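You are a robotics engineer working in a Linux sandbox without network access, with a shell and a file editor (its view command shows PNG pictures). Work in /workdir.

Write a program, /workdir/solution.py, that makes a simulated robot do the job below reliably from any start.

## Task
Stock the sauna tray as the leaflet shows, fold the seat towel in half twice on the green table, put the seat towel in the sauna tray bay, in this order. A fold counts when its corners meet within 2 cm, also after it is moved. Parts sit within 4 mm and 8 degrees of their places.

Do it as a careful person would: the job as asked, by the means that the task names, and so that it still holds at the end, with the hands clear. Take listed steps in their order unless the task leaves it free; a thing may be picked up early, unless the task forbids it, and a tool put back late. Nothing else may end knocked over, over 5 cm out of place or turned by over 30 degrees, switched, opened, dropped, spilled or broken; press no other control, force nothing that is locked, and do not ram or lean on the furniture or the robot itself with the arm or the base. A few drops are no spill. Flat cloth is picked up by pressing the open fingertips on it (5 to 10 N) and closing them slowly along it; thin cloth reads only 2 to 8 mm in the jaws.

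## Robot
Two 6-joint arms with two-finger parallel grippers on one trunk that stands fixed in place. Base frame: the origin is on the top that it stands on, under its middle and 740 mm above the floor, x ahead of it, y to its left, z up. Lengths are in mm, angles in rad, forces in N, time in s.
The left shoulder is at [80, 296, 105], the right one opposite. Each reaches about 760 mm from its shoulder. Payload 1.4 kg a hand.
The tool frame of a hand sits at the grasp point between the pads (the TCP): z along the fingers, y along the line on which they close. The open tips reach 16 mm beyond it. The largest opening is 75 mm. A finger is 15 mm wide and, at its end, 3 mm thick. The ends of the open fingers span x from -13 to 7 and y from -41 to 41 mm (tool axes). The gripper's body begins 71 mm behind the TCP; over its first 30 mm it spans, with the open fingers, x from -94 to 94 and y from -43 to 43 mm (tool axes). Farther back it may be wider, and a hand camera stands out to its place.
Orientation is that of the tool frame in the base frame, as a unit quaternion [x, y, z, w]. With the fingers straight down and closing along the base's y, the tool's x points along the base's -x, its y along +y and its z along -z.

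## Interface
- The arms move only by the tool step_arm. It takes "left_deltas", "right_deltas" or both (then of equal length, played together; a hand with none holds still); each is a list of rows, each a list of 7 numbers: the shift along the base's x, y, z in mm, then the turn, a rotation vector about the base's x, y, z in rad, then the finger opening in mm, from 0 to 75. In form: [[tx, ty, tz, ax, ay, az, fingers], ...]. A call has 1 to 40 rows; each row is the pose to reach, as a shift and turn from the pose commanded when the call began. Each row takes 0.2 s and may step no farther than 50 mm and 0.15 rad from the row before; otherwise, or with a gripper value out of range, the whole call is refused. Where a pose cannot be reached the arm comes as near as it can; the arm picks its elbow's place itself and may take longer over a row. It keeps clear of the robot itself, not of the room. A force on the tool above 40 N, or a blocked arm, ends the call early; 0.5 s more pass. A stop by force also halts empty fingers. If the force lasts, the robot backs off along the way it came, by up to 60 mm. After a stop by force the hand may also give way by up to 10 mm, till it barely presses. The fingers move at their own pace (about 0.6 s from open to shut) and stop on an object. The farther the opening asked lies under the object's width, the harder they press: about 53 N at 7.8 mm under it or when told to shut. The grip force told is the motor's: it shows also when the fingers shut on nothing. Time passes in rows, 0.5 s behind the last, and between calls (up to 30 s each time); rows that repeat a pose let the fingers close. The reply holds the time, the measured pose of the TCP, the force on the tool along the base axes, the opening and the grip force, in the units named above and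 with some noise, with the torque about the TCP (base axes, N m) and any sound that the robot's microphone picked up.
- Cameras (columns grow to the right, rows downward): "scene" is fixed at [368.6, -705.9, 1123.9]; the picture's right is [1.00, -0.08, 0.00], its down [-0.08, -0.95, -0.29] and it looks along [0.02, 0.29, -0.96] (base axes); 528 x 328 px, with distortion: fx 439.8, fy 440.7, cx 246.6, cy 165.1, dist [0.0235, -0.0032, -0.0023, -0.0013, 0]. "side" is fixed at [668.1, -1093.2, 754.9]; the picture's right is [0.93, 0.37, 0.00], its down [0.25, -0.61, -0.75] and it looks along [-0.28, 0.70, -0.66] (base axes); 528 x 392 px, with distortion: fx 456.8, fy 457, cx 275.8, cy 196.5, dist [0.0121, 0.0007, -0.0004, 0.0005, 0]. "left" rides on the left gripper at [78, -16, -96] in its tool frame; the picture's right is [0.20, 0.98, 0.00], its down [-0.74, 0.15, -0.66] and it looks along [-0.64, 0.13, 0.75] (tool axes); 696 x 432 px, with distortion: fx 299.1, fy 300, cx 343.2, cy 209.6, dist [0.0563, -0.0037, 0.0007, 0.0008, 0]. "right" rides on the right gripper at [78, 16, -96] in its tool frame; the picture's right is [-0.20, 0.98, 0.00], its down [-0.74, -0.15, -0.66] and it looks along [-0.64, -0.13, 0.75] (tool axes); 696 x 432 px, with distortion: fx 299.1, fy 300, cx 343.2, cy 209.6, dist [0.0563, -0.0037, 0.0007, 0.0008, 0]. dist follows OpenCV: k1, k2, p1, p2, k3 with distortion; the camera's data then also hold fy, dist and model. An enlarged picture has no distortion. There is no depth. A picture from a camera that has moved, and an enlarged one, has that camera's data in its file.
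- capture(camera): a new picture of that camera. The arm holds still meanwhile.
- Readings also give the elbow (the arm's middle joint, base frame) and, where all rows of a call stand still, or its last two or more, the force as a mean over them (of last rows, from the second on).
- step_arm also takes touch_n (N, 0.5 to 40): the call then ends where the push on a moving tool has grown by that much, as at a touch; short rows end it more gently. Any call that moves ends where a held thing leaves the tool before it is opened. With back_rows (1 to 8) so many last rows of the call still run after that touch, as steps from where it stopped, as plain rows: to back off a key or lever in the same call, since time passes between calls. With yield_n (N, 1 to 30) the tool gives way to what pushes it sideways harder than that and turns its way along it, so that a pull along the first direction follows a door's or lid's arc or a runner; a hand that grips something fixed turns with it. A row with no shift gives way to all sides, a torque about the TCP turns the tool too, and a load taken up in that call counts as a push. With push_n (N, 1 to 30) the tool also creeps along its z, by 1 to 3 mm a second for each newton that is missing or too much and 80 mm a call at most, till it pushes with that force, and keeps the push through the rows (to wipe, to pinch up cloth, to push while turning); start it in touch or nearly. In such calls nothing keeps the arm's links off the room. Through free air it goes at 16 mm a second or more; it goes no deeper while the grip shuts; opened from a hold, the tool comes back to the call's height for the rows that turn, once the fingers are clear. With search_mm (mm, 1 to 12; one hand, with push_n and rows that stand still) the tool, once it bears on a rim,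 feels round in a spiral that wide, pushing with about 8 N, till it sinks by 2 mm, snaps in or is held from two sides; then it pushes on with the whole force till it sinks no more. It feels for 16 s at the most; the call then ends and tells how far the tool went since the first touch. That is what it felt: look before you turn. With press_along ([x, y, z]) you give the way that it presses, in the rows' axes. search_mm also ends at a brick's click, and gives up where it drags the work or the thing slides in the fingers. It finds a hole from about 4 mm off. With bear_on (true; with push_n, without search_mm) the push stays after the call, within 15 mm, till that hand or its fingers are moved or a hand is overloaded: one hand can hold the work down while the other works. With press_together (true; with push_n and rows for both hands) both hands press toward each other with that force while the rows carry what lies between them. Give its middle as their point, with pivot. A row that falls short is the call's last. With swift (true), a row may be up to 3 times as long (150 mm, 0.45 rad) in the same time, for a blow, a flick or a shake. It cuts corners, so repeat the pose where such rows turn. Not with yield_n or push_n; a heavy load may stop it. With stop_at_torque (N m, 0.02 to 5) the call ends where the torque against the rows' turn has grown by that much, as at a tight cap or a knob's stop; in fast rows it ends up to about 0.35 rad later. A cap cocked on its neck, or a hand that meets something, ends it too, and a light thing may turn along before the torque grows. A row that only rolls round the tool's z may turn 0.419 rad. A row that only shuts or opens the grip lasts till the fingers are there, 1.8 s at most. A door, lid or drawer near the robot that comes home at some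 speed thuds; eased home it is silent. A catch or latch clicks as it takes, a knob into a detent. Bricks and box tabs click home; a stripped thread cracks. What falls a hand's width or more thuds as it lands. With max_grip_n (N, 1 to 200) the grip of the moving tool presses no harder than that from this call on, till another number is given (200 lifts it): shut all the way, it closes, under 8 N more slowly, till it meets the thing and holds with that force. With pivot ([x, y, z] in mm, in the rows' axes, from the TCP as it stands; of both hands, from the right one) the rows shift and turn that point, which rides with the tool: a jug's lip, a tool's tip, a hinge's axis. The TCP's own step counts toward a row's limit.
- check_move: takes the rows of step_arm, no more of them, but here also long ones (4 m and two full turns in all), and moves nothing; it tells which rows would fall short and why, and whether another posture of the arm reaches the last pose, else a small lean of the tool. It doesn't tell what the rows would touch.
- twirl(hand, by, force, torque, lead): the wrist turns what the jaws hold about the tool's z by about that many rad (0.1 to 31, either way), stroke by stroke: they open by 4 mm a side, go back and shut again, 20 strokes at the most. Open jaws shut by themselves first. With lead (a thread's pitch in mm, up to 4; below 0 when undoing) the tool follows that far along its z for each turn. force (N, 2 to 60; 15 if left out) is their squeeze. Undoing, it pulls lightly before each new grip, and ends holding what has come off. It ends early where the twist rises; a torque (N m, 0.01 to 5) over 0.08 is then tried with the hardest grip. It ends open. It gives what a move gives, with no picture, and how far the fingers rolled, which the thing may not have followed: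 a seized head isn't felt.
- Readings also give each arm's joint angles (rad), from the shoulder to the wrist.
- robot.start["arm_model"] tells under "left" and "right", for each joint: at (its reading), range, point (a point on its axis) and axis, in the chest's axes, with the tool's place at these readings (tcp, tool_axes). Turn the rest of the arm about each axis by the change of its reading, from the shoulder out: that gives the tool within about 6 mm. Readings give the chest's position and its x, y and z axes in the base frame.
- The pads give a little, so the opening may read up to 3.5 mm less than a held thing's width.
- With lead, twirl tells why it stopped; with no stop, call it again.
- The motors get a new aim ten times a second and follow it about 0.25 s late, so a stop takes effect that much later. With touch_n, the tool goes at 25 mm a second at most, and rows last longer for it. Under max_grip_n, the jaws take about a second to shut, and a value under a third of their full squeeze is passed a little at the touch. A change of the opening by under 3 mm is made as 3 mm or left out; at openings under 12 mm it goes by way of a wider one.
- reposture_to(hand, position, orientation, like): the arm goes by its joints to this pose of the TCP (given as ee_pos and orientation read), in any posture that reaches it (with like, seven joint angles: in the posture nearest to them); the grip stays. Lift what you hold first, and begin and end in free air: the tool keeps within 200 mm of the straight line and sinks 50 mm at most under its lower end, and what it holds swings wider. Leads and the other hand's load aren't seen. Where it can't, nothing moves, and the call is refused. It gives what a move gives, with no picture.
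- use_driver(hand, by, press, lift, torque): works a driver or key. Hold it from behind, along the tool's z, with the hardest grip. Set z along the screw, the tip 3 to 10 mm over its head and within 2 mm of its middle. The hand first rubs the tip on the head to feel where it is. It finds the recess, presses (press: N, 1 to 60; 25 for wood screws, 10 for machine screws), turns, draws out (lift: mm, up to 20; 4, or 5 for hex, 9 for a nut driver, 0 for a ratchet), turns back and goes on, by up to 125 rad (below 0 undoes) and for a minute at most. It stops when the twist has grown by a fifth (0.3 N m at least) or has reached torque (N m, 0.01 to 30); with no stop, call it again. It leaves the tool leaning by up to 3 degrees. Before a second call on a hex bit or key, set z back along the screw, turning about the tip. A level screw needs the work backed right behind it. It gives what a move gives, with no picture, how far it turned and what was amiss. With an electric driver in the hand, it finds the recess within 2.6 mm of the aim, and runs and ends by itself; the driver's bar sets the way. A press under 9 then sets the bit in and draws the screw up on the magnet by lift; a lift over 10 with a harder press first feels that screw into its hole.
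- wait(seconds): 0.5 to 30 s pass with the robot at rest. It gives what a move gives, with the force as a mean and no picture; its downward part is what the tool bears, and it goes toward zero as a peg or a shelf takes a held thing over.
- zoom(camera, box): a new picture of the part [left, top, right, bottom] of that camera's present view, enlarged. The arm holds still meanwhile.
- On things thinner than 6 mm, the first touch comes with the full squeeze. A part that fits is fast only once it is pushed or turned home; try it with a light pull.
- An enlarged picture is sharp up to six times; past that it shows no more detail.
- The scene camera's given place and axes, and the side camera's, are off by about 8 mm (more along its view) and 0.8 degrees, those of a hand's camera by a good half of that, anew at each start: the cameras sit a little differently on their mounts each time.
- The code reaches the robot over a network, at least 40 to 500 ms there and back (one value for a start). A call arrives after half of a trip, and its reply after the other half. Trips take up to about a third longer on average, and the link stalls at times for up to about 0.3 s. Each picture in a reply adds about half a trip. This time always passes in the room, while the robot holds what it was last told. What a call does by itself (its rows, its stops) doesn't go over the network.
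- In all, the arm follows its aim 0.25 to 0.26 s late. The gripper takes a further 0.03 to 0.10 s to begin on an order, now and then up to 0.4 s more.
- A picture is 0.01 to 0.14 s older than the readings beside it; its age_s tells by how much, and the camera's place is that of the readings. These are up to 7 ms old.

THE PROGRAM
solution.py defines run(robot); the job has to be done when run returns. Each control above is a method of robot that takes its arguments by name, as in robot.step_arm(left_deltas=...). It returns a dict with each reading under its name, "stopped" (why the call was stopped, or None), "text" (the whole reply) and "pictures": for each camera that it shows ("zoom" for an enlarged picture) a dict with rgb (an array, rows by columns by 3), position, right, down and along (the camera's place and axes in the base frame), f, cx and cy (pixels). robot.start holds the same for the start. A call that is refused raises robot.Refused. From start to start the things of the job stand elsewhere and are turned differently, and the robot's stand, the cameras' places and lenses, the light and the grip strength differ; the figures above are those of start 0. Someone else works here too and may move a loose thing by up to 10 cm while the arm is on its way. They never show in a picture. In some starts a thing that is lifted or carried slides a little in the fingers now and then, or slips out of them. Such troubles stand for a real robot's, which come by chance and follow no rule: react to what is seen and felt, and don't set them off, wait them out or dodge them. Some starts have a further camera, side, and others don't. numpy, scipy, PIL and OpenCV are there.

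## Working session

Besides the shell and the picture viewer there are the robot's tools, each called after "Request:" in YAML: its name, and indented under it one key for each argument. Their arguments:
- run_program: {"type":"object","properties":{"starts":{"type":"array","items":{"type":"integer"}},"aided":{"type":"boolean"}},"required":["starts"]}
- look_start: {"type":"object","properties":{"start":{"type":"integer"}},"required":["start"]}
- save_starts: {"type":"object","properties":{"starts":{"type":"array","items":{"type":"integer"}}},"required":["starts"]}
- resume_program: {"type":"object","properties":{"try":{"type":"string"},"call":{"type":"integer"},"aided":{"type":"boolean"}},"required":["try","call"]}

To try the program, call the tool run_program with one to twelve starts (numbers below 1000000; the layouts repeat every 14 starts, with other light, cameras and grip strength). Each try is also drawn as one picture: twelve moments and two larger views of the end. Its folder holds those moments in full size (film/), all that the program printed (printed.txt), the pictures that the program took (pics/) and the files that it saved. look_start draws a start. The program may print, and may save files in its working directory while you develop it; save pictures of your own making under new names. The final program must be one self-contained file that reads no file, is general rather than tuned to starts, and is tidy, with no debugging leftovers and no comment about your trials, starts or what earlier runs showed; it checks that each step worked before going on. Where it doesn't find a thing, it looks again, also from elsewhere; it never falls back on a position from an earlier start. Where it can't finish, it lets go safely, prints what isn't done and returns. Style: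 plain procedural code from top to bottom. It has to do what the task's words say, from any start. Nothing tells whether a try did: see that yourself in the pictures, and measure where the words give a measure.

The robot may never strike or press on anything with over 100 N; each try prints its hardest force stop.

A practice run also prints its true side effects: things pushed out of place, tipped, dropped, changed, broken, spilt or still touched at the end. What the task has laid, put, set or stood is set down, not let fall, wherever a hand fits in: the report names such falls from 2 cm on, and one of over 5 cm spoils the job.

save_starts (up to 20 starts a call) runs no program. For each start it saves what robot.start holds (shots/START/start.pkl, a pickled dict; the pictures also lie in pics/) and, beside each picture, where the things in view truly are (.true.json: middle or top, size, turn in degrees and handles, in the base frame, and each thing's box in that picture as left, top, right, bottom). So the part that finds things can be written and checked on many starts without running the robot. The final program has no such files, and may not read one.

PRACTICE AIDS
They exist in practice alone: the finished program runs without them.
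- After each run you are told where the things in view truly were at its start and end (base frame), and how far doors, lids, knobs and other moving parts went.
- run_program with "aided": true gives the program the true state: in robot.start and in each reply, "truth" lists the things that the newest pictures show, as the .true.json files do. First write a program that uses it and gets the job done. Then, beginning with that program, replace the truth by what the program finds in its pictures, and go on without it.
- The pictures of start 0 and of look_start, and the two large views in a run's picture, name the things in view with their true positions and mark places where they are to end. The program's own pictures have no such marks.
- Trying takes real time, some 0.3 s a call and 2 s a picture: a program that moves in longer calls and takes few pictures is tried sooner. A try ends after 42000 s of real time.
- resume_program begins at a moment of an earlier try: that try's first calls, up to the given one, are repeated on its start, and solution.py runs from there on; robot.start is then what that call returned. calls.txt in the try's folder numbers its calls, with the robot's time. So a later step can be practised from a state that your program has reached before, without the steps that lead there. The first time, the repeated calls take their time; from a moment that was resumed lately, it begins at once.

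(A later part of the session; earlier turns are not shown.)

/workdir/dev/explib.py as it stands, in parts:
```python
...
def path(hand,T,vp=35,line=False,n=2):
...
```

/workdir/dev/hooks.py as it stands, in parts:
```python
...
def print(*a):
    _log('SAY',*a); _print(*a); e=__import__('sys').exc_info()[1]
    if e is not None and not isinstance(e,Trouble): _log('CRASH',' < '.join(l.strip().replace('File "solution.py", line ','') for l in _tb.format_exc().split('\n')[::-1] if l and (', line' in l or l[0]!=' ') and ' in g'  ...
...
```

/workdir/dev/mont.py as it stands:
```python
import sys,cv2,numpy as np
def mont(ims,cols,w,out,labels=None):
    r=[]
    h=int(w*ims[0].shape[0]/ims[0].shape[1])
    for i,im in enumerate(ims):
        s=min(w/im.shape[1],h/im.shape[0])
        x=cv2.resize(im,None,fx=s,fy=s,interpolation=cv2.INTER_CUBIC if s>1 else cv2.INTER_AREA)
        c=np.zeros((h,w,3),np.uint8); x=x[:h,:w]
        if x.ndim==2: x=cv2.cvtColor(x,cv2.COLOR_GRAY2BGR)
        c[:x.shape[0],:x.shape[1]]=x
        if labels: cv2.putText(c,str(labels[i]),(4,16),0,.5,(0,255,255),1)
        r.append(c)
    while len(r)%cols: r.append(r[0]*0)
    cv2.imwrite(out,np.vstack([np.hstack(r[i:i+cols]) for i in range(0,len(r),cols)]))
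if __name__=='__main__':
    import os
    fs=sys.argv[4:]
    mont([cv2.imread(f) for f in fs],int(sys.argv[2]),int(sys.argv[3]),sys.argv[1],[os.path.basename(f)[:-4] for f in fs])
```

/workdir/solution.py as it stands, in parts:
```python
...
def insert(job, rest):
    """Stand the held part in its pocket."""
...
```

Request:
run_program:
  starts: [344,345,346,347,348,349,350,351,352,353]

```text
start 344: the program ran to its end; ended at 954 s after 571 calls; force stops 0; side effects: none; picture: runs/107_start344/film.png
truly, at the start (base frame, mm): tar shampoo bottle middle [317.0, -431.0, 57.0], turned 14.0 degrees; lotion bottle middle [381.0, -381.0, 52.0], turned -130.0 degrees; birch scent bottle middle [232.0, -488.0, 49.0], turned -176.0 degrees; sauna honey bottle middle [282.0, -367.0, 40.0], turned -59.0 degrees; tar soap bar middle [173.0, -437.0, 35.0], turned 120.0 degrees; sauna sand timer middle [458.0, -277.0, 9.0], turned -51.0 degrees; nail brush middle [403.0, -198.0, 43.0], turned -158.0 degrees; pumice stone middle [154.0, -278.0, 38.0], turned 53.0 degrees; seat towel middle [223.0, -124.0, 20.0], its own corners [[189.0, -124.0, 3.0], [96.0, -152.0, 8.0], [230.0, -249.0, 3.0], [311.0, 32.0, 3.0]], 31% lying open; green table top [375.0, -191.0, 0.0], turned -45.0 degrees; sauna tray bay top [541.0, -463.0, 5.0], turned -45.0 degrees; sauna tray middle [502.0, -502.0, 15.0], turned -45.0 degrees; leaflet middle [717.0, -275.0, 133.0], turned -43.0 degrees
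truly, at the end (base frame, mm): tar shampoo bottle middle [467.0, -675.0, 63.0], turned -2.0 degrees; lotion bottle middle [332.0, -539.0, 58.0], turned -158.0 degrees; birch scent bottle middle [423.0, -630.0, 55.0], turned 139.0 degrees; sauna honey bottle middle [377.0, -586.0, 46.0], turned -121.0 degrees; tar soap bar middle [506.0, -628.0, 41.0], turned -45.0 degrees; sauna sand timer middle [459.0, -582.0, 71.0], turned -46.0 degrees; nail brush middle [417.0, -541.0, 49.0], turned -46.0 degrees; pumice stone middle [373.0, -496.0, 44.0], turned -45.0 degrees; seat towel middle [531.0, -471.0, 18.0], its own corners [[543.0, -597.0, 21.0], [542.0, -599.0, 10.0], [533.0, -588.0, 9.0], [533.0, -591.0, 31.0]], 26% lying open; green table top [375.0, -191.0, 0.0], turned -45.0 degrees; sauna tray bay top [542.0, -463.0, 5.0], turned -45.0 degrees
Trying again: the nail brush has slid in the fingers.
The tray is stocked, and the folded towel lies in its bay.

start 345: the program ran to its end; ended at 1018 s after 502 calls; force stops 0; side effects: none; picture: runs/107_start345/film.png
truly, at the start (base frame, mm): tar shampoo bottle middle [397.0, -239.0, 57.0], turned 113.0 degrees; lotion bottle middle [373.0, -379.0, 52.0], turned -59.0 degrees; birch scent bottle middle [272.0, -360.0, 49.0], turned -129.0 degrees; sauna honey bottle middle [160.0, -397.0, 40.0], turned -115.0 degrees; tar soap bar middle [319.0, -405.0, 35.0], turned -28.0 degrees; sauna sand timer middle [459.0, -298.0, 9.0], turned -41.0 degrees; nail brush middle [357.0, -283.0, 43.0], turned -65.0 degrees; pumice stone middle [205.0, -317.0, 38.0], turned 137.0 degrees; seat towel middle [283.0, -120.0, 21.0], its own corners [[249.0, -109.0, 3.0], [158.0, -122.0, 5.0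], [261.0, -235.0, 5.0], [357.0, 1.0, 3.0]], 28% lying open; green table top [375.0, -191.0, 0.0], turned -45.0 degrees; sauna tray bay top [541.0, -463.0, 5.0], turned -45.0 degrees; sauna tray middle [502.0, -502.0, 15.0], turned -45.0 degrees; leaflet middle [726.0, -247.0, 133.0], turned -36.0 degrees
truly, at the end (base frame, mm): tar shampoo bottle middle [466.0, -675.0, 63.0], turned 85.0 degrees; lotion bottle middle [331.0, -537.0, 58.0], turned -88.0 degrees; birch scent bottle middle [421.0, -630.0, 55.0], turned 6.0 degrees; sauna honey bottle middle [378.0, -585.0, 46.0], turned 96.0 degrees; tar soap bar middle [506.0, -629.0, 41.0], turned -45.0 degrees; sauna sand timer middle [459.0, -580.0, 71.0], turned -45.0 degrees; nail brush middle [419.0, -541.0, 49.0], turned -45.0 degrees; pumice stone middle [373.0, -495.0, 44.0], turned 135.0 degrees; seat towel middle [533.0, -460.0, 18.0], its own corners [[542.0, -588.0, 19.0], [541.0, -588.0, 13.0], [534.0, -578.0, 9.0], [533.0, -582.0, 31.0]], 26% lying open; green table top [375.0, -191.0, 0.0], turned -45.0 degrees; sauna tray bay top [541.0, -463.0, 5.0], turned -45.0 degrees
The tray is stocked, and the folded towel lies in its bay.

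start 346: the program ran to its end; ended at 950 s after 469 calls; force stops 0; side effects: none; picture: runs/107_start346/film.png
truly, at the start (base frame, mm): tar shampoo bottle middle [376.0, -264.0, 57.0], turned 66.0 degrees; lotion bottle middle [357.0, -399.0, 52.0], turned -63.0 degrees; birch scent bottle middle [216.0, -346.0, 49.0], turned -41.0 degrees; sauna honey bottle middle [273.0, -443.0, 40.0], turned 39.0 degrees; tar soap bar middle [231.0, -405.0, 35.0], turned 30.0 degrees; sauna sand timer middle [463.0, -269.0, 9.0], turned -42.0 degrees; nail brush middle [391.0, -353.0, 43.0], turned 93.0 degrees; pumice stone middle [172.0, -389.0, 38.0], turned 58.0 degrees; seat towel middle [230.0, -118.0, 22.0], its own corners [[203.0, -99.0, 3.0], [110.0, -88.0, 5.0], [171.0, -218.0, 5.0], [370.0, -20.0, 3.0]], 29% lying open; green table top [375.0, -191.0, 0.0], turned -45.0 degrees; sauna tray bay top [541.0, -463.0, 5.0], turned -45.0 degrees; sauna tray middle [502.0, -502.0, 15.0], turned -45.0 degrees
truly, at the end (base frame, mm): tar shampoo bottle middle [466.0, -675.0, 63.0], turned 36.0 degrees; lotion bottle middle [332.0, -538.0, 58.0], turned -93.0 degrees; birch scent bottle middle [421.0, -631.0, 55.0], turned 19.0 degrees; sauna honey bottle middle [376.0, -584.0, 46.0], turned 55.0 degrees; tar soap bar middle [507.0, -629.0, 41.0], turned -46.0 degrees; sauna sand timer middle [459.0, -580.0, 71.0], turned -45.0 degrees; nail brush middle [417.0, -541.0, 49.0], turned -46.0 degrees; pumice stone middle [372.0, -497.0, 44.0], turned 135.0 degrees; seat towel middle [530.0, -457.0, 18.0], its own corners [[541.0, -584.0, 18.0], [540.0, -583.0, 12.0], [531.0, -574.0, 9.0], [530.0, -578.0, 27.0]], 26% lying open; green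 table top [375.0, -191.0, 0.0], turned -45.0 degrees; sauna tray bay top [541.0, -463.0, 5.0], turned -45.0 degrees
The tray is stocked, and the folded towel lies in its bay.

start 347: the program ran to its end; ended at 979 s after 554 calls; force stops 0; side effects: none; picture: runs/107_start347/film.png
truly, at the start (base frame, mm): tar shampoo bottle middle [280.0, -460.0, 57.0], turned -133.0 degrees; lotion bottle middle [419.0, -204.0, 52.0], turned -52.0 degrees; birch scent bottle middle [304.0, -328.0, 49.0], turned 95.0 degrees; sauna honey bottle middle [175.0, -342.0, 40.0], turned 51.0 degrees; tar soap bar middle [350.0, -264.0, 35.0], turned -135.0 degrees; sauna sand timer middle [374.0, -346.0, 9.0], turned -49.0 degrees; nail brush middle [199.0, -427.0, 43.0], turned -88.0 degrees; pumice stone middle [234.0, -389.0, 38.0], turned -64.0 degrees; seat towel middle [276.0, -142.0, 21.0], its own corners [[243.0, -131.0, 3.0], [152.0, -144.0, 4.0], [249.0, -253.0, 4.0], [352.0, -19.0, 3.0]], 28% lying open; green table top [375.0, -191.0, 0.0], turned -45.0 degrees; sauna tray bay top [541.0, -463.0, 5.0], turned -45.0 degrees; sauna tray middle [502.0, -502.0, 15.0], turned -45.0 degrees
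truly, at the end (base frame, mm): tar shampoo bottle middle [467.0, -676.0, 63.0], turned -136.0 degrees; lotion bottle middle [331.0, -539.0, 58.0], turned -115.0 degrees; birch scent bottle middle [421.0, -630.0, 55.0], turned -41.0 degrees; sauna honey bottle middle [377.0, -584.0, 46.0], turned -43.0 degrees; tar soap bar middle [506.0, -629.0, 41.0], turned 135.0 degrees; sauna sand timer middle [459.0, -583.0, 71.0], turned -45.0 degrees; nail brush middle [419.0, -541.0, 49.0], turned -44.0 degrees; pumice stone middle [372.0, -496.0, 44.0], turned -45.0 degrees; seat towel middle [531.0, -456.0, 18.0], its own corners [[548.0, -582.0, 20.0], [543.0, -583.0, 13.0], [532.0, -575.0, 9.0], [534.0, -575.0, 31.0]], 27% lying open; green table top [375.0, -191.0, 0.0], turned -45.0 degrees; sauna tray bay top [541.0, -463.0, 5.0], turned -45.0 degrees
Trying again: the pumice stone has slid in the fingers.
Trying again: the sand timer does not go into its pocket.
The tray is stocked, and the folded towel lies in its bay.

start 348: the program ran to its end; ended at 974 s after 567 calls; force stops 0; side effects: none; picture: runs/107_start348/film.png
truly, at the start (base frame, mm): tar shampoo bottle middle [381.0, -262.0, 57.0], turned -43.0 degrees; lotion bottle middle [256.0, -347.0, 52.0], turned -31.0 degrees; birch scent bottle middle [262.0, -477.0, 49.0], turned -61.0 degrees; sauna honey bottle middle [157.0, -282.0, 40.0], turned -98.0 degrees; tar soap bar middle [334.0, -365.0, 35.0], turned -176.0 degrees; sauna sand timer middle [437.0, -307.0, 9.0], turned -49.0 degrees; nail brush middle [402.0, -199.0, 43.0], turned -82.0 degrees; pumice stone middle [128.0, -384.0, 38.0], turned 112.0 degrees; seat towel middle [240.0, -164.0, 21.0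], its own corners [[210.0, -152.0, 3.0], [114.0, -163.0, 6.0], [216.0, -281.0, 4.0], [318.0, -46.0, 3.0]], 28% lying open; green table top [375.0, -191.0, 0.0], turned -45.0 degrees; sauna tray bay top [541.0, -463.0, 5.0], turned -45.0 degrees; sauna tray middle [502.0, -502.0, 15.0], turned -45.0 degrees; leaflet middle [726.0, -233.0, 133.0], turned -46.0 degrees
truly, at the end (base frame, mm): tar shampoo bottle middle [466.0, -675.0, 63.0], turned -73.0 degrees; lotion bottle middle [331.0, -537.0, 58.0], turned -60.0 degrees; birch scent bottle middle [421.0, -630.0, 55.0], turned -165.0 degrees; sauna honey bottle middle [377.0, -586.0, 46.0], turned 70.0 degrees; tar soap bar middle [506.0, -627.0, 41.0], turned 135.0 degrees; sauna sand timer middle [459.0, -581.0, 71.0], turned -45.0 degrees; nail brush middle [418.0, -540.0, 49.0], turned -45.0 degrees; pumice stone middle [373.0, -497.0, 44.0], turned 135.0 degrees; seat towel middle [528.0, -462.0, 18.0], its own corners [[534.0, -589.0, 19.0], [537.0, -588.0, 14.0], [531.0, -581.0, 9.0], [522.0, -581.0, 31.0]], 26% lying open; green table top [375.0, -191.0, 0.0], turned -45.0 degrees; sauna tray bay top [541.0, -463.0, 5.0], turned -45.0 degrees
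Trying again: the pumice stone has slid in the fingers.
Trying again: the hand has no way to take the honey bottle where it was.
Trying again: the hand has no way to take the honey bottle where it was.
The tray is stocked, and the folded towel lies in its bay.

start 349: the program ran to its end; ended at 1072 s after 585 calls; force stops 0; side effects: none; picture: runs/107_start349/film.png
truly, at the start (base frame, mm): tar shampoo bottle middle [446.0, -171.0, 57.0], turned -172.0 degrees; lotion bottle middle [266.0, -372.0, 52.0], turned -109.0 degrees; birch scent bottle middle [258.0, -497.0, 49.0], turned 87.0 degrees; sauna honey bottle middle [221.0, -420.0, 40.0], turned -56.0 degrees; tar soap bar middle [302.0, -447.0, 35.0], turned -28.0 degrees; sauna sand timer middle [441.0, -292.0, 9.0], turned -46.0 degrees; nail brush middle [399.0, -223.0, 43.0], turned -173.0 degrees; pumice stone middle [377.0, -371.0, 38.0], turned -64.0 degrees; seat towel middle [232.0, -166.0, 21.0], its own corners [[199.0, -159.0, 3.0], [106.0, -171.0, 4.0], [215.0, -284.0, 6.0], [327.0, -31.0, 3.0]], 29% lying open; green table top [375.0, -191.0, 0.0], turned -45.0 degrees; sauna tray bay top [541.0, -463.0, 5.0], turned -45.0 degrees; sauna tray middle [502.0, -502.0, 15.0], turned -45.0 degrees
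truly, at the end (base frame, mm): tar shampoo bottle middle [465.0, -675.0, 63.0], turned 144.0 degrees; lotion bottle middle [332.0, -538.0, 58.0], turned -138.0 degrees; birch scent bottle middle [422.0, -628.0, 55.0], turned 53.0 degrees; sauna honey bottle middle [378.0, -584.0, 46.0], turned -133.0 degrees; tar soap bar middle [506.0, -627.0, 41.0], turned -45.0 degrees; sauna sand timer middle [458.0, -582.0, 71.0], turned -46.0 degrees; nail brush middle [418.0, -542.0, 49.0], turned -46.0 degrees; pumice stone middle [374.0, -496.0, 44.0], turned -45.0 degrees; seat towel middle [532.0, -457.0, 18.0], its own corners [[546.0, -582.0, 19.0], [540.0, -583.0, 14.0], [539.0, -576.0, 9.0], [533.0, -577.0, 27.0]], 26% lying open; green table top [375.0, -191.0, 0.0], turned -45.0 degrees; sauna tray bay top [541.0, -463.0, 5.0], turned -45.0 degrees
Trying again: the sand timer slipped in the fingers.
Trying again: the sand timer has slid in the fingers.
Trying again: the birch bottle has slid in the fingers.
Trying again: the honey bottle is no longer where it was.
The tray is stocked, and the folded towel lies in its bay.

start 350: the program ran to its end; ended at 1079 s after 529 calls; force stops 0; side effects: none; picture: runs/107_start350/film.png
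truly, at the start (base frame, mm): tar shampoo bottle middle [446.0, -172.0, 57.0], turned 150.0 degrees; lotion bottle middle [362.0, -381.0, 52.0], turned -80.0 degrees; birch scent bottle middle [277.0, -473.0, 49.0], turned 8.0 degrees; sauna honey bottle middle [161.0, -324.0, 40.0], turned -136.0 degrees; tar soap bar middle [194.0, -393.0, 35.0], turned -39.0 degrees; sauna sand timer middle [464.0, -266.0, 9.0], turned -49.0 degrees; nail brush middle [276.0, -357.0, 43.0], turned 11.0 degrees; pumice stone middle [342.0, -276.0, 38.0], turned -110.0 degrees; seat towel middle [214.0, -137.0, 21.0], its own corners [[191.0, -116.0, 3.0], [102.0, -80.0, 6.0], [129.0, -212.0, 8.0], [345.0, -72.0, 3.0]], 27% lying open; green table top [375.0, -191.0, 0.0], turned -45.0 degrees; sauna tray bay top [541.0, -463.0, 5.0], turned -45.0 degrees; sauna tray middle [502.0, -502.0, 15.0], turned -45.0 degrees
truly, at the end (base frame, mm): tar shampoo bottle middle [467.0, -674.0, 63.0], turned 90.0 degrees; lotion bottle middle [330.0, -537.0, 58.0], turned -109.0 degrees; birch scent bottle middle [423.0, -629.0, 55.0], turned -103.0 degrees; sauna honey bottle middle [377.0, -585.0, 46.0], turned 118.0 degrees; tar soap bar middle [505.0, -627.0, 41.0], turned -46.0 degrees; sauna sand timer middle [459.0, -581.0, 71.0], turned -45.0 degrees; nail brush middle [418.0, -540.0, 49.0], turned -45.0 degrees; pumice stone middle [373.0, -495.0, 44.0], turned 135.0 degrees; seat towel middle [532.0, -459.0, 17.0], its own corners [[545.0, -586.0, 19.0], [541.0, -587.0, 14.0], [532.0, -580.0, 9.0], [531.0, -579.0, 29.0]], 27% lying open; green table top [375.0, -191.0, 0.0], turned -45.0 degrees; sauna tray bay top [541.0, -463.0, 5.0], turned -45.0 degrees
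Trying again: the birch bottle has slid in the fingers.
The tray is stocked, and the folded towel lies in its bay.

start 351: the program ran to its end; ended at 1845 s after 965 calls; force stops 0; side effects: none; picture: runs/107_start351/film.png
truly, at the start (base frame, mm): tar shampoo bottle middle [466.0, -176.0, 57.0], turned 115.0 degrees; lotion bottle middle [417.0, -241.0, 52.0], turned -8.0 degrees; birch scent bottle middle [280.0, -426.0, 49.0], turned 175.0 degrees; sauna honey bottle middle [140.0, -359.0, 40.0], turned -57.0 degrees; tar soap bar middle [357.0, -401.0, 35.0], turned -115.0 degrees; sauna sand timer middle [437.0, -313.0, 9.0], turned -37.0 degrees; nail brush middle [351.0, -314.0, 43.0], turned 159.0 degrees; pumice stone middle [233.0, -380.0, 38.0], turned -74.0 degrees; seat towel middle [233.0, -166.0, 21.0], its own corners [[197.0, -155.0, 3.0], [108.0, -168.0, 4.0], [208.0, -282.0, 5.0], [326.0, -29.0, 3.0]], 29% lying open; green table top [375.0, -191.0, 0.0], turned -45.0 degrees; sauna tray bay top [541.0, -463.0, 5.0], turned -45.0 degrees; sauna tray middle [502.0, -502.0, 15.0], turned -45.0 degrees
truly, at the end (base frame, mm): tar shampoo bottle middle [467.0, -675.0, 63.0], turned 55.0 degrees; lotion bottle middle [331.0, -539.0, 58.0], turned -67.0 degrees; birch scent bottle middle [421.0, -630.0, 55.0], turned -155.0 degrees; sauna honey bottle middle [375.0, -585.0, 46.0], turned 32.0 degrees; tar soap bar middle [506.0, -627.0, 41.0], turned 135.0 degrees; sauna sand timer middle [460.0, -583.0, 71.0], turned -45.0 degrees; nail brush middle [417.0, -541.0, 49.0], turned -45.0 degrees; pumice stone middle [374.0, -495.0, 44.0], turned -45.0 degrees; seat towel middle [529.0, -462.0, 18.0],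 its own corners [[542.0, -588.0, 17.0], [563.0, -583.0, 13.0], [556.0, -576.0, 9.0], [545.0, -583.0, 30.0]], 26% lying open; green table top [375.0, -191.0, 0.0], turned -45.0 degrees; sauna tray bay top [541.0, -463.0, 5.0], turned -45.0 degrees
Trying again: the sand timer does not go into its pocket.
Trying again: the towel's lower corners do not lie flat.
Trying again: the towel's lower corners do not lie flat.
Trying again: the towel's lower corners do not lie flat.
Trying again: the towel's lower corners do not lie flat.
The tray is stocked, and the folded towel lies in its bay.

start 352: the program ran to its end; ended at 947 s after 472 calls; force stops 0; side effects: none; picture: runs/107_start352/film.png
truly, at the start (base frame, mm): tar shampoo bottle middle [453.0, -198.0, 57.0], turned -25.0 degrees; lotion bottle middle [154.0, -330.0, 52.0], turned 131.0 degrees; birch scent bottle middle [250.0, -316.0, 49.0], turned -47.0 degrees; sauna honey bottle middle [179.0, -428.0, 40.0], turned -138.0 degrees; tar soap bar middle [300.0, -375.0, 35.0], turned 103.0 degrees; sauna sand timer middle [482.0, -267.0, 9.0], turned -44.0 degrees; nail brush middle [354.0, -253.0, 43.0], turned -136.0 degrees; pumice stone middle [242.0, -461.0, 38.0], turned 78.0 degrees; seat towel middle [217.0, -139.0, 21.0], its own corners [[182.0, -137.0, 3.0], [99.0, -172.0, 3.0], [236.0, -263.0, 3.0], [270.0, 8.0, 3.0]], 29% lying open; green table top [375.0, -191.0, 0.0], turned -45.0 degrees; sauna tray bay top [541.0, -463.0, 5.0], turned -45.0 degrees; sauna tray middle [502.0, -502.0, 15.0], turned -45.0 degrees
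truly, at the end (base frame, mm): tar shampoo bottle middle [467.0, -677.0, 63.0], turned -70.0 degrees; lotion bottle middle [331.0, -539.0, 58.0], turned 41.0 degrees; birch scent bottle middle [422.0, -629.0, 55.0], turned 147.0 degrees; sauna honey bottle middle [376.0, -584.0, 46.0], turned 118.0 degrees; tar soap bar middle [505.0, -629.0, 41.0], turned 135.0 degrees; sauna sand timer middle [459.0, -581.0, 71.0], turned -45.0 degrees; nail brush middle [418.0, -542.0, 49.0], turned -45.0 degrees; pumice stone middle [373.0, -496.0, 44.0], turned 135.0 degrees; seat towel middle [531.0, -459.0, 18.0], its own corners [[546.0, -585.0, 19.0], [541.0, -587.0, 14.0], [531.0, -580.0, 9.0], [531.0, -578.0, 31.0]], 27% lying open; green table top [375.0, -191.0, 0.0], turned -45.0 degrees; sauna tray bay top [541.0, -463.0, 5.0], turned -45.0 degrees
The tray is stocked, and the folded towel lies in its bay.

start 353: the program ran to its end; ended at 902 s after 493 calls; force stops 0; side effects: none; picture: runs/107_start353/film.png
truly, at the start (base frame, mm): tar shampoo bottle middle [389.0, -237.0, 57.0], turned 175.0 degrees; lotion bottle middle [214.0, -383.0, 52.0], turned 178.0 degrees; birch scent bottle middle [288.0, -411.0, 49.0], turned -101.0 degrees; sauna honey bottle middle [158.0, -332.0, 40.0], turned 169.0 degrees; tar soap bar middle [381.0, -367.0, 35.0], turned 99.0 degrees; sauna sand timer middle [453.0, -283.0, 9.0], turned -45.0 degrees; nail brush middle [314.0, -304.0, 43.0], turned -63.0 degrees; pumice stone middle [256.0, -505.0, 38.0], turned 50.0 degrees; seat towel middle [253.0, -141.0, 22.0], its own corners [[225.0, -122.0, 3.0], [132.0, -112.0, 5.0], [191.0, -238.0, 6.0], [366.0, -44.0, 3.0]], 27% lying open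; green table top [375.0, -191.0, 0.0], turned -45.0 degrees; sauna tray bay top [541.0, -463.0, 5.0], turned -45.0 degrees; sauna tray middle [502.0, -502.0, 15.0], turned -45.0 degrees
truly, at the end (base frame, mm): tar shampoo bottle middle [466.0, -676.0, 63.0], turned 130.0 degrees; lotion bottle middle [331.0, -539.0, 58.0], turned 165.0 degrees; birch scent bottle middle [422.0, -631.0, 55.0], turned 2.0 degrees; sauna honey bottle middle [378.0, -586.0, 46.0], turned 20.0 degrees; tar soap bar middle [507.0, -628.0, 41.0], turned 135.0 degrees; sauna sand timer middle [459.0, -581.0, 71.0], turned -45.0 degrees; nail brush middle [418.0, -542.0, 49.0], turned -45.0 degrees; pumice stone middle [374.0, -497.0, 44.0], turned 134.0 degrees; seat towel middle [528.0, -454.0, 17.0], its own corners [[540.0, -580.0, 19.0], [536.0, -582.0, 14.0], [527.0, -573.0, 9.0], [526.0, -573.0, 27.0]], 26% lying open; green table top [375.0, -191.0, 0.0], turned -45.0 degrees; sauna tray bay top [541.0, -463.0, 5.0], turned -45.0 degrees
The tray is stocked, and the folded towel lies in its bay.
```

```bash
cd /workdir/dev; cat > spread3.py <<'E'
import numpy as np, itertools
D={344:[[543,-597,21],[542,-599,10],[533,-588,9],[533,-591,31]],
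345:[[542,-588,19],[541,-588,13],[534,-578,9],[533,-582,31]],
346:[[541,-584,18],[540,-583,12],[531,-574,9],[530,-578,27]],
347:[[548,-582,20],[543,-583,13],[532,-575,9],[534,-575,31]],
348:[[534,-589,19],[537,-588,14],[531,-581,9],[522,-581,31]],
349:[[546,-582,19],[540,-583,14],[539,-576,9],[533,-577,27]],
350:[[545,-586,19],[541,-587,14],[532,-580,9],[531,-579,29]],
351:[[542,-588,17],[563,-583,13],[556,-576,9],[545,-583,30]],
352:[[546,-585,19],[541,-587,14],[531,-580,9],[531,-578,31]],
353:[[540,-580,19],[536,-582,14],[527,-573,9],[526,-573,27]]}
x=np.array([1,-1])/2**.5;y=np.array([1,1])/2**.5
for k,c in D.items():
    c=np.array(c,float); d=(c[0]+c[3]-c[1]-c[2])[:2]/2
    P=list(itertools.combinations(c,2))
    print(k,'level %.1f  3D %.1f  from mean %.1f  u %5.1f v %5.1f'%(max(np.linalg.norm((a-b)[:2]) for a,b in P),max(np.linalg.norm(a-b) for a,b in P),np.linalg.norm(c-c.mean(0),axis=1).max(),d@x,d@y))
E
python spread3.py; python t194.py $(cd ../runs; ls -d 107_*); python - <<'E'
import cv2,glob,sys
sys.path.insert(0,'/workdir/dev')
from mont import mont
ims=[]
for f in sorted(glob.glob('/workdir/runs/107_*/film.png')):
    im=cv2.imread(f)[600:,:640].copy(); cv2.putText(im,f[-12:-9],(4,22),0,0.8,(255,255,255),2); ims.append(im)
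mont(ims,3,620,'/workdir/tmp/e.png')
E
cmp ../solution.py final_107.py && cmp ../solution.py ../runs/107_start344/solution.py && echo same
```

```text
344 level 14.2  3D 24.2  from mean 14.3  u   0.7 v   0.0
345 level 12.8  3D 22.4  from mean 13.9  u   1.4 v  -1.4
346 level 14.1  3D 18.7  from mean 12.0  u   1.8 v  -1.8
347 level 17.5  3D 22.1  from mean 14.3  u   2.1 v   2.8
348 level 16.6  3D 23.8  from mean 16.1  u  -3.9 v  -4.6
349 level 13.9  3D 19.0  from mean 12.0  u   0.0 v   0.0
350 level 15.7  3D 20.0  from mean 13.5  u   0.4 v   1.8
351 level 21.6  3D 24.8  from mean 14.3  u  -7.1 v -15.6
352 level 16.6  3D 22.1  from mean 14.9  u   0.4 v   3.2
353 level 15.7  3D 18.7  from mean 12.3  u   0.4 v   1.8
same
```

View /workdir/tmp/m.png

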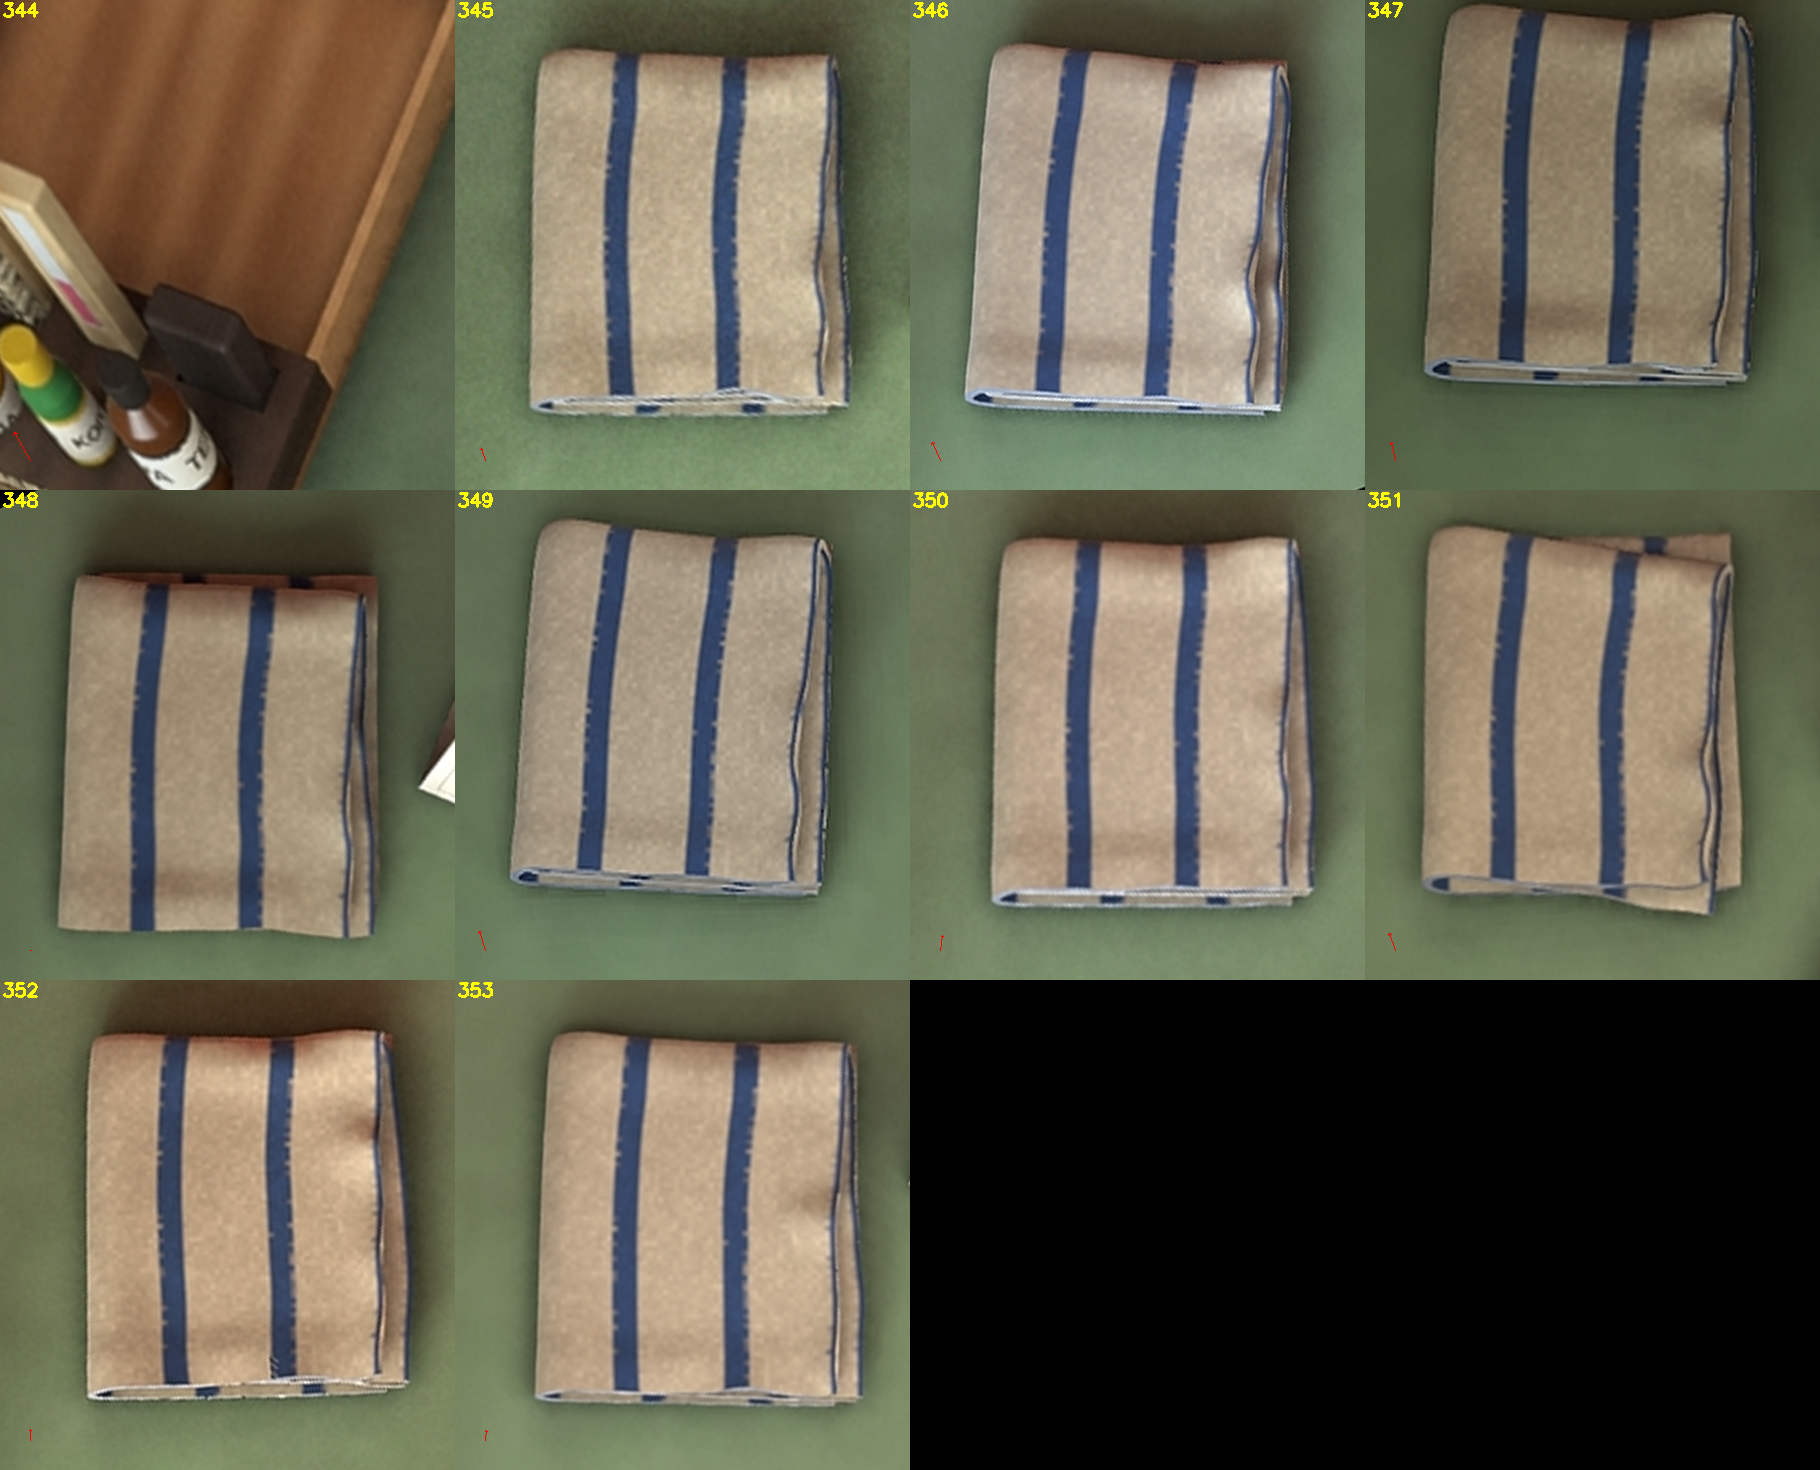

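View /workdir/tmp/e.png

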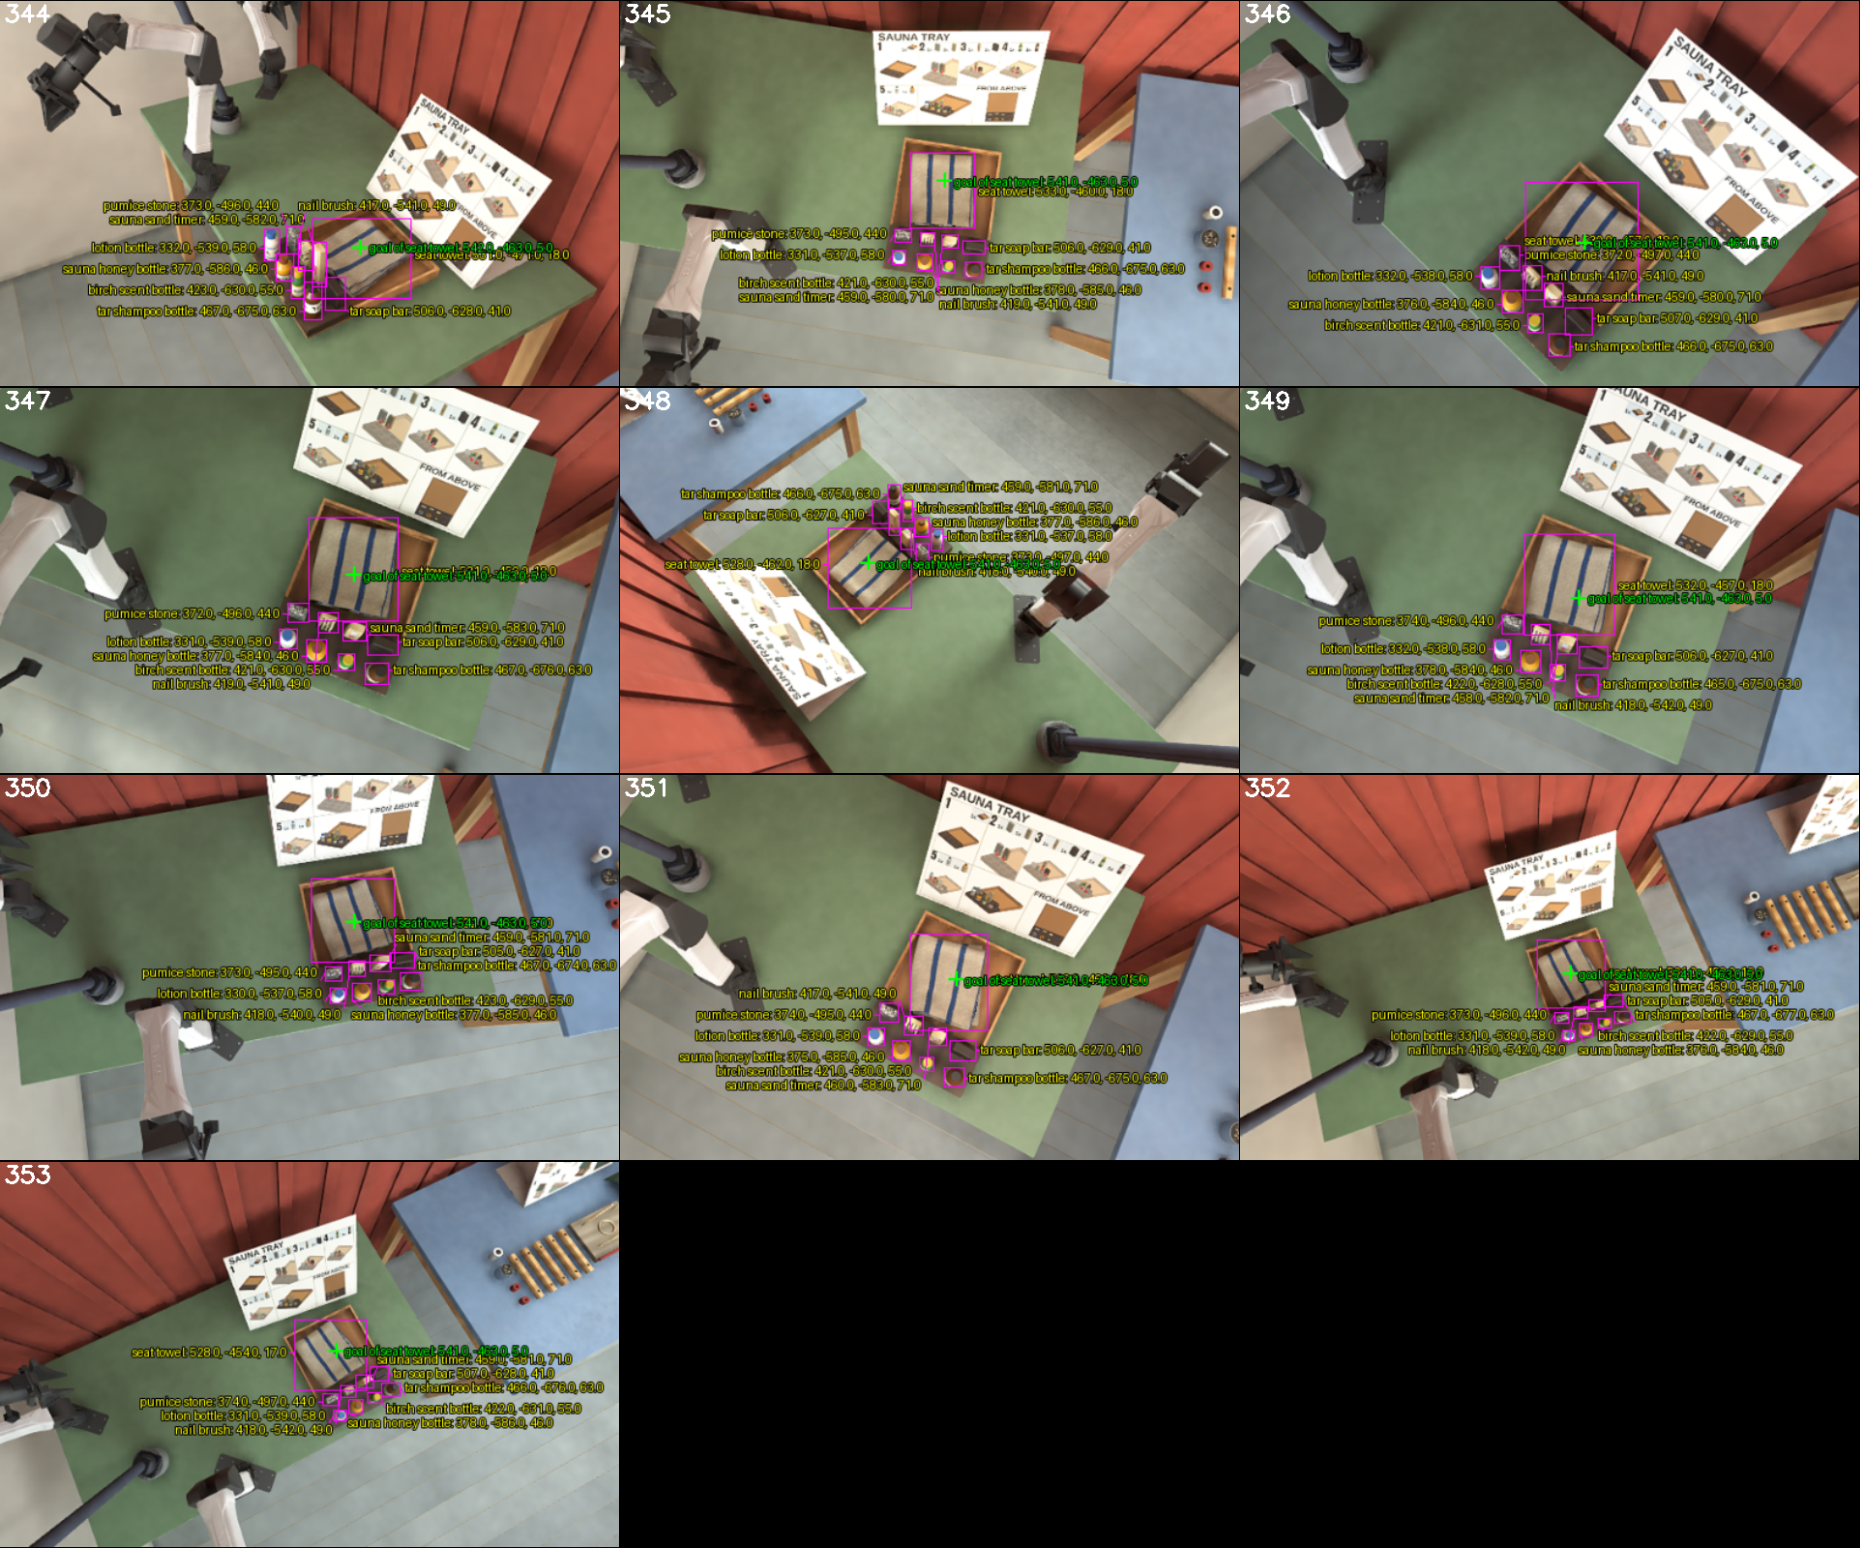

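```bash
cd /workdir; cmp solution.py runs/107_start344/solution.py && echo "solution.py is the one that was run"; python - <<'E'
import cv2,numpy as np
ims=[]
for s in (348,349):
    im=cv2.imread(f'/workdir/runs/107_start{s}/film.png')[:600].copy(); im=cv2.resize(im,None,fx=1.4,fy=1.4,interpolation=cv2.INTER_CUBIC); cv2.putText(im,str(s),(70,24),0,0.8,(255,255,255),2); ims.append(im)
cv2.imwrite('/workdir/tmp/f2.png',np.vstack(ims))
E
```

```text
solution.py is the one that was run
```

View /workdir/tmp/f2.png

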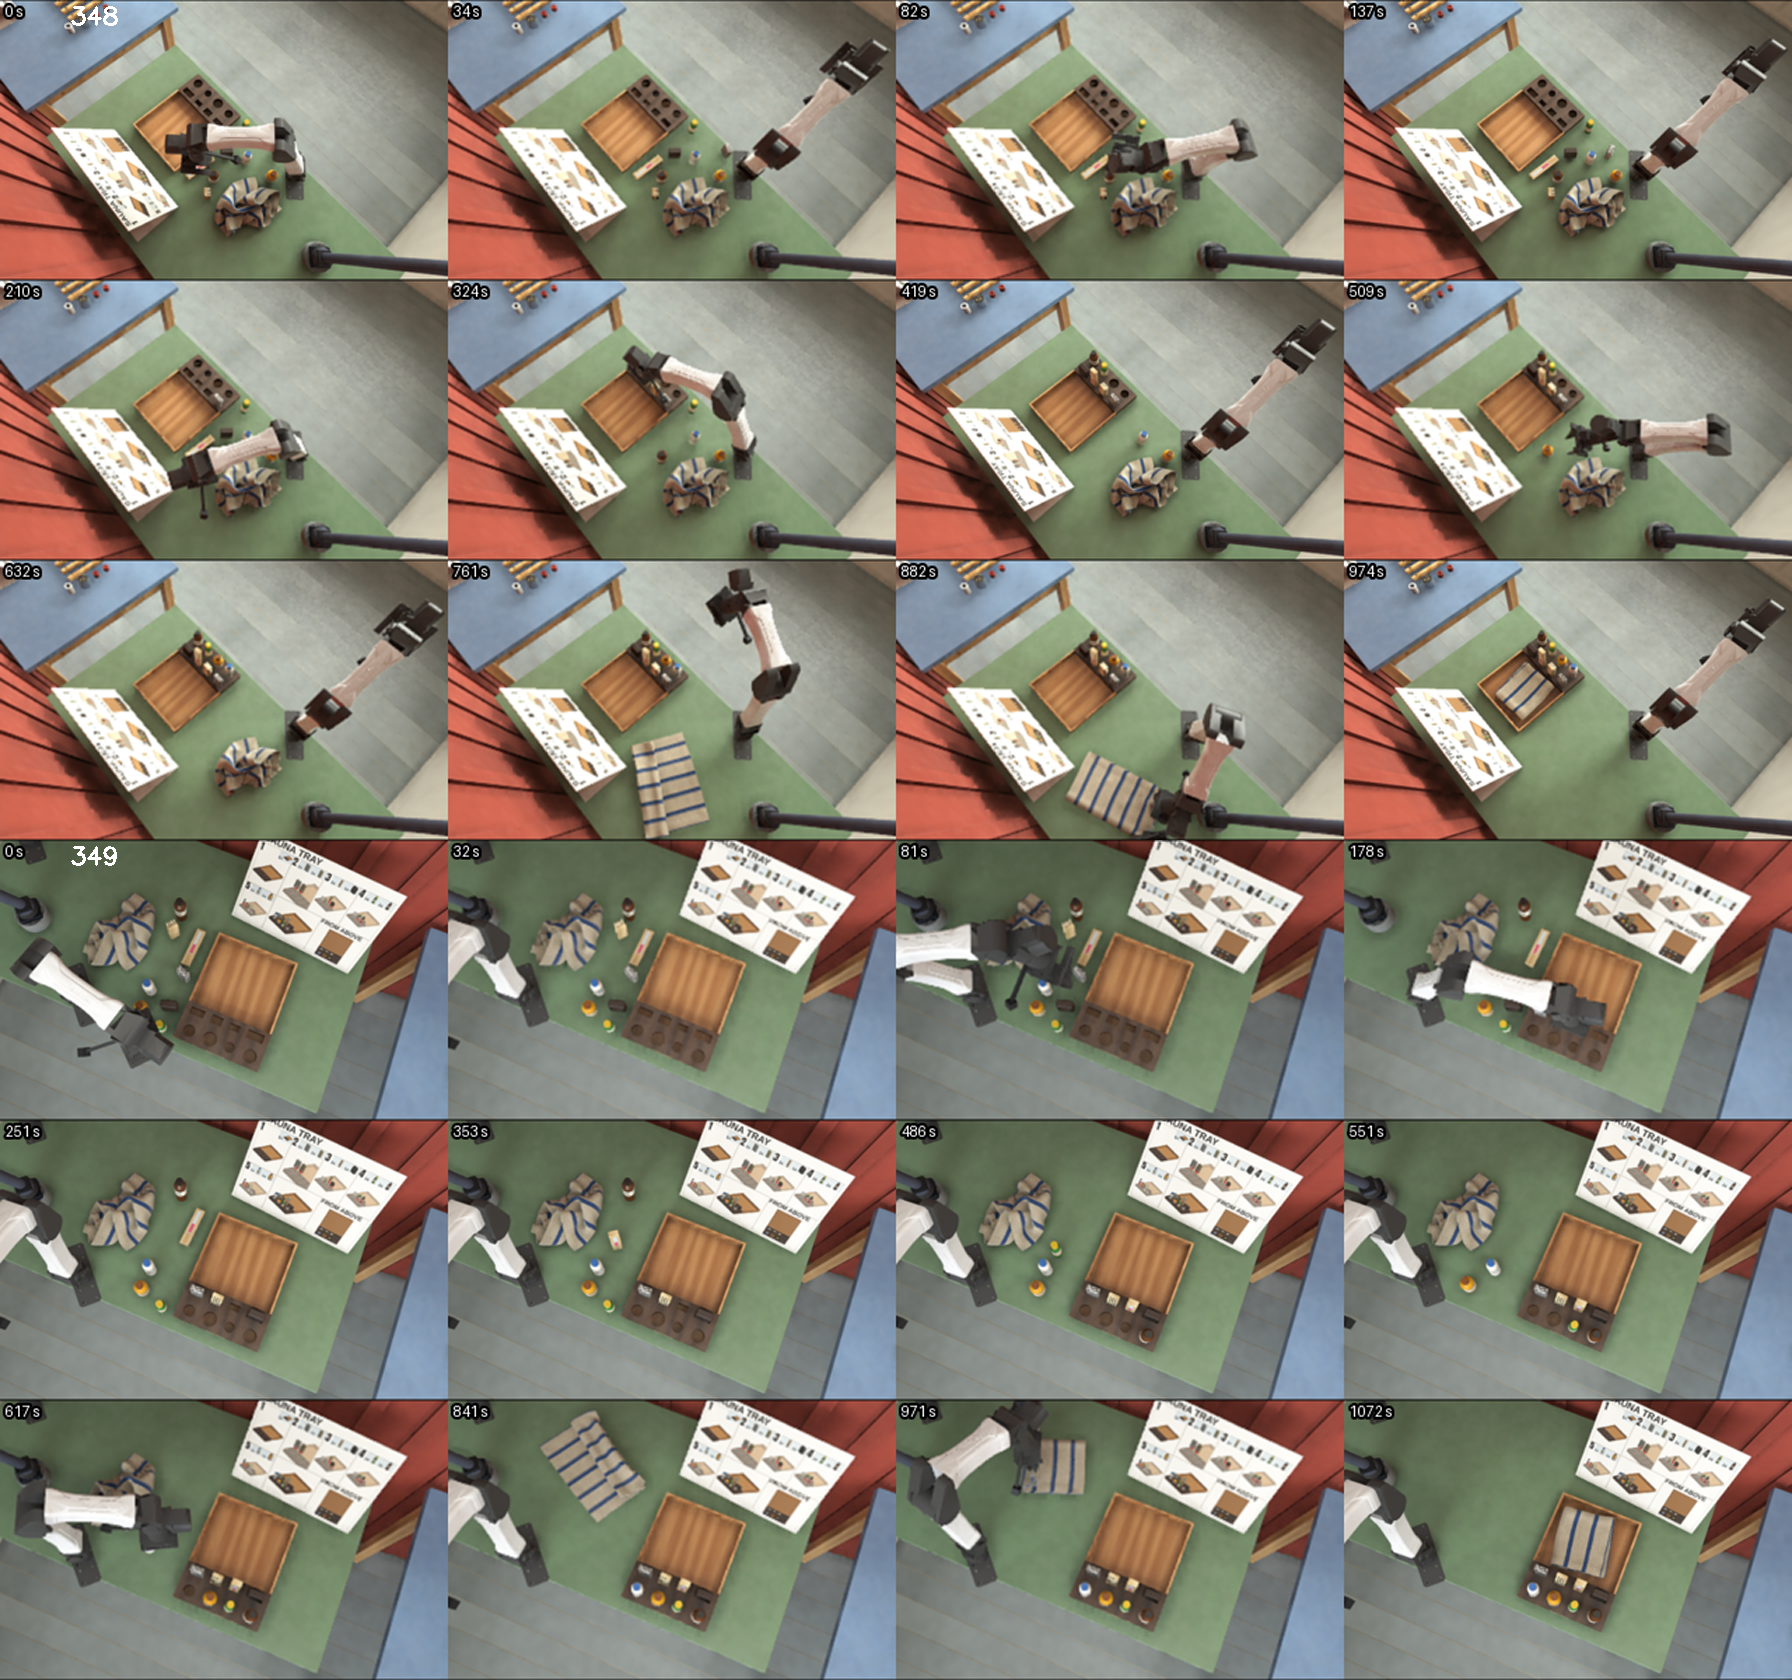

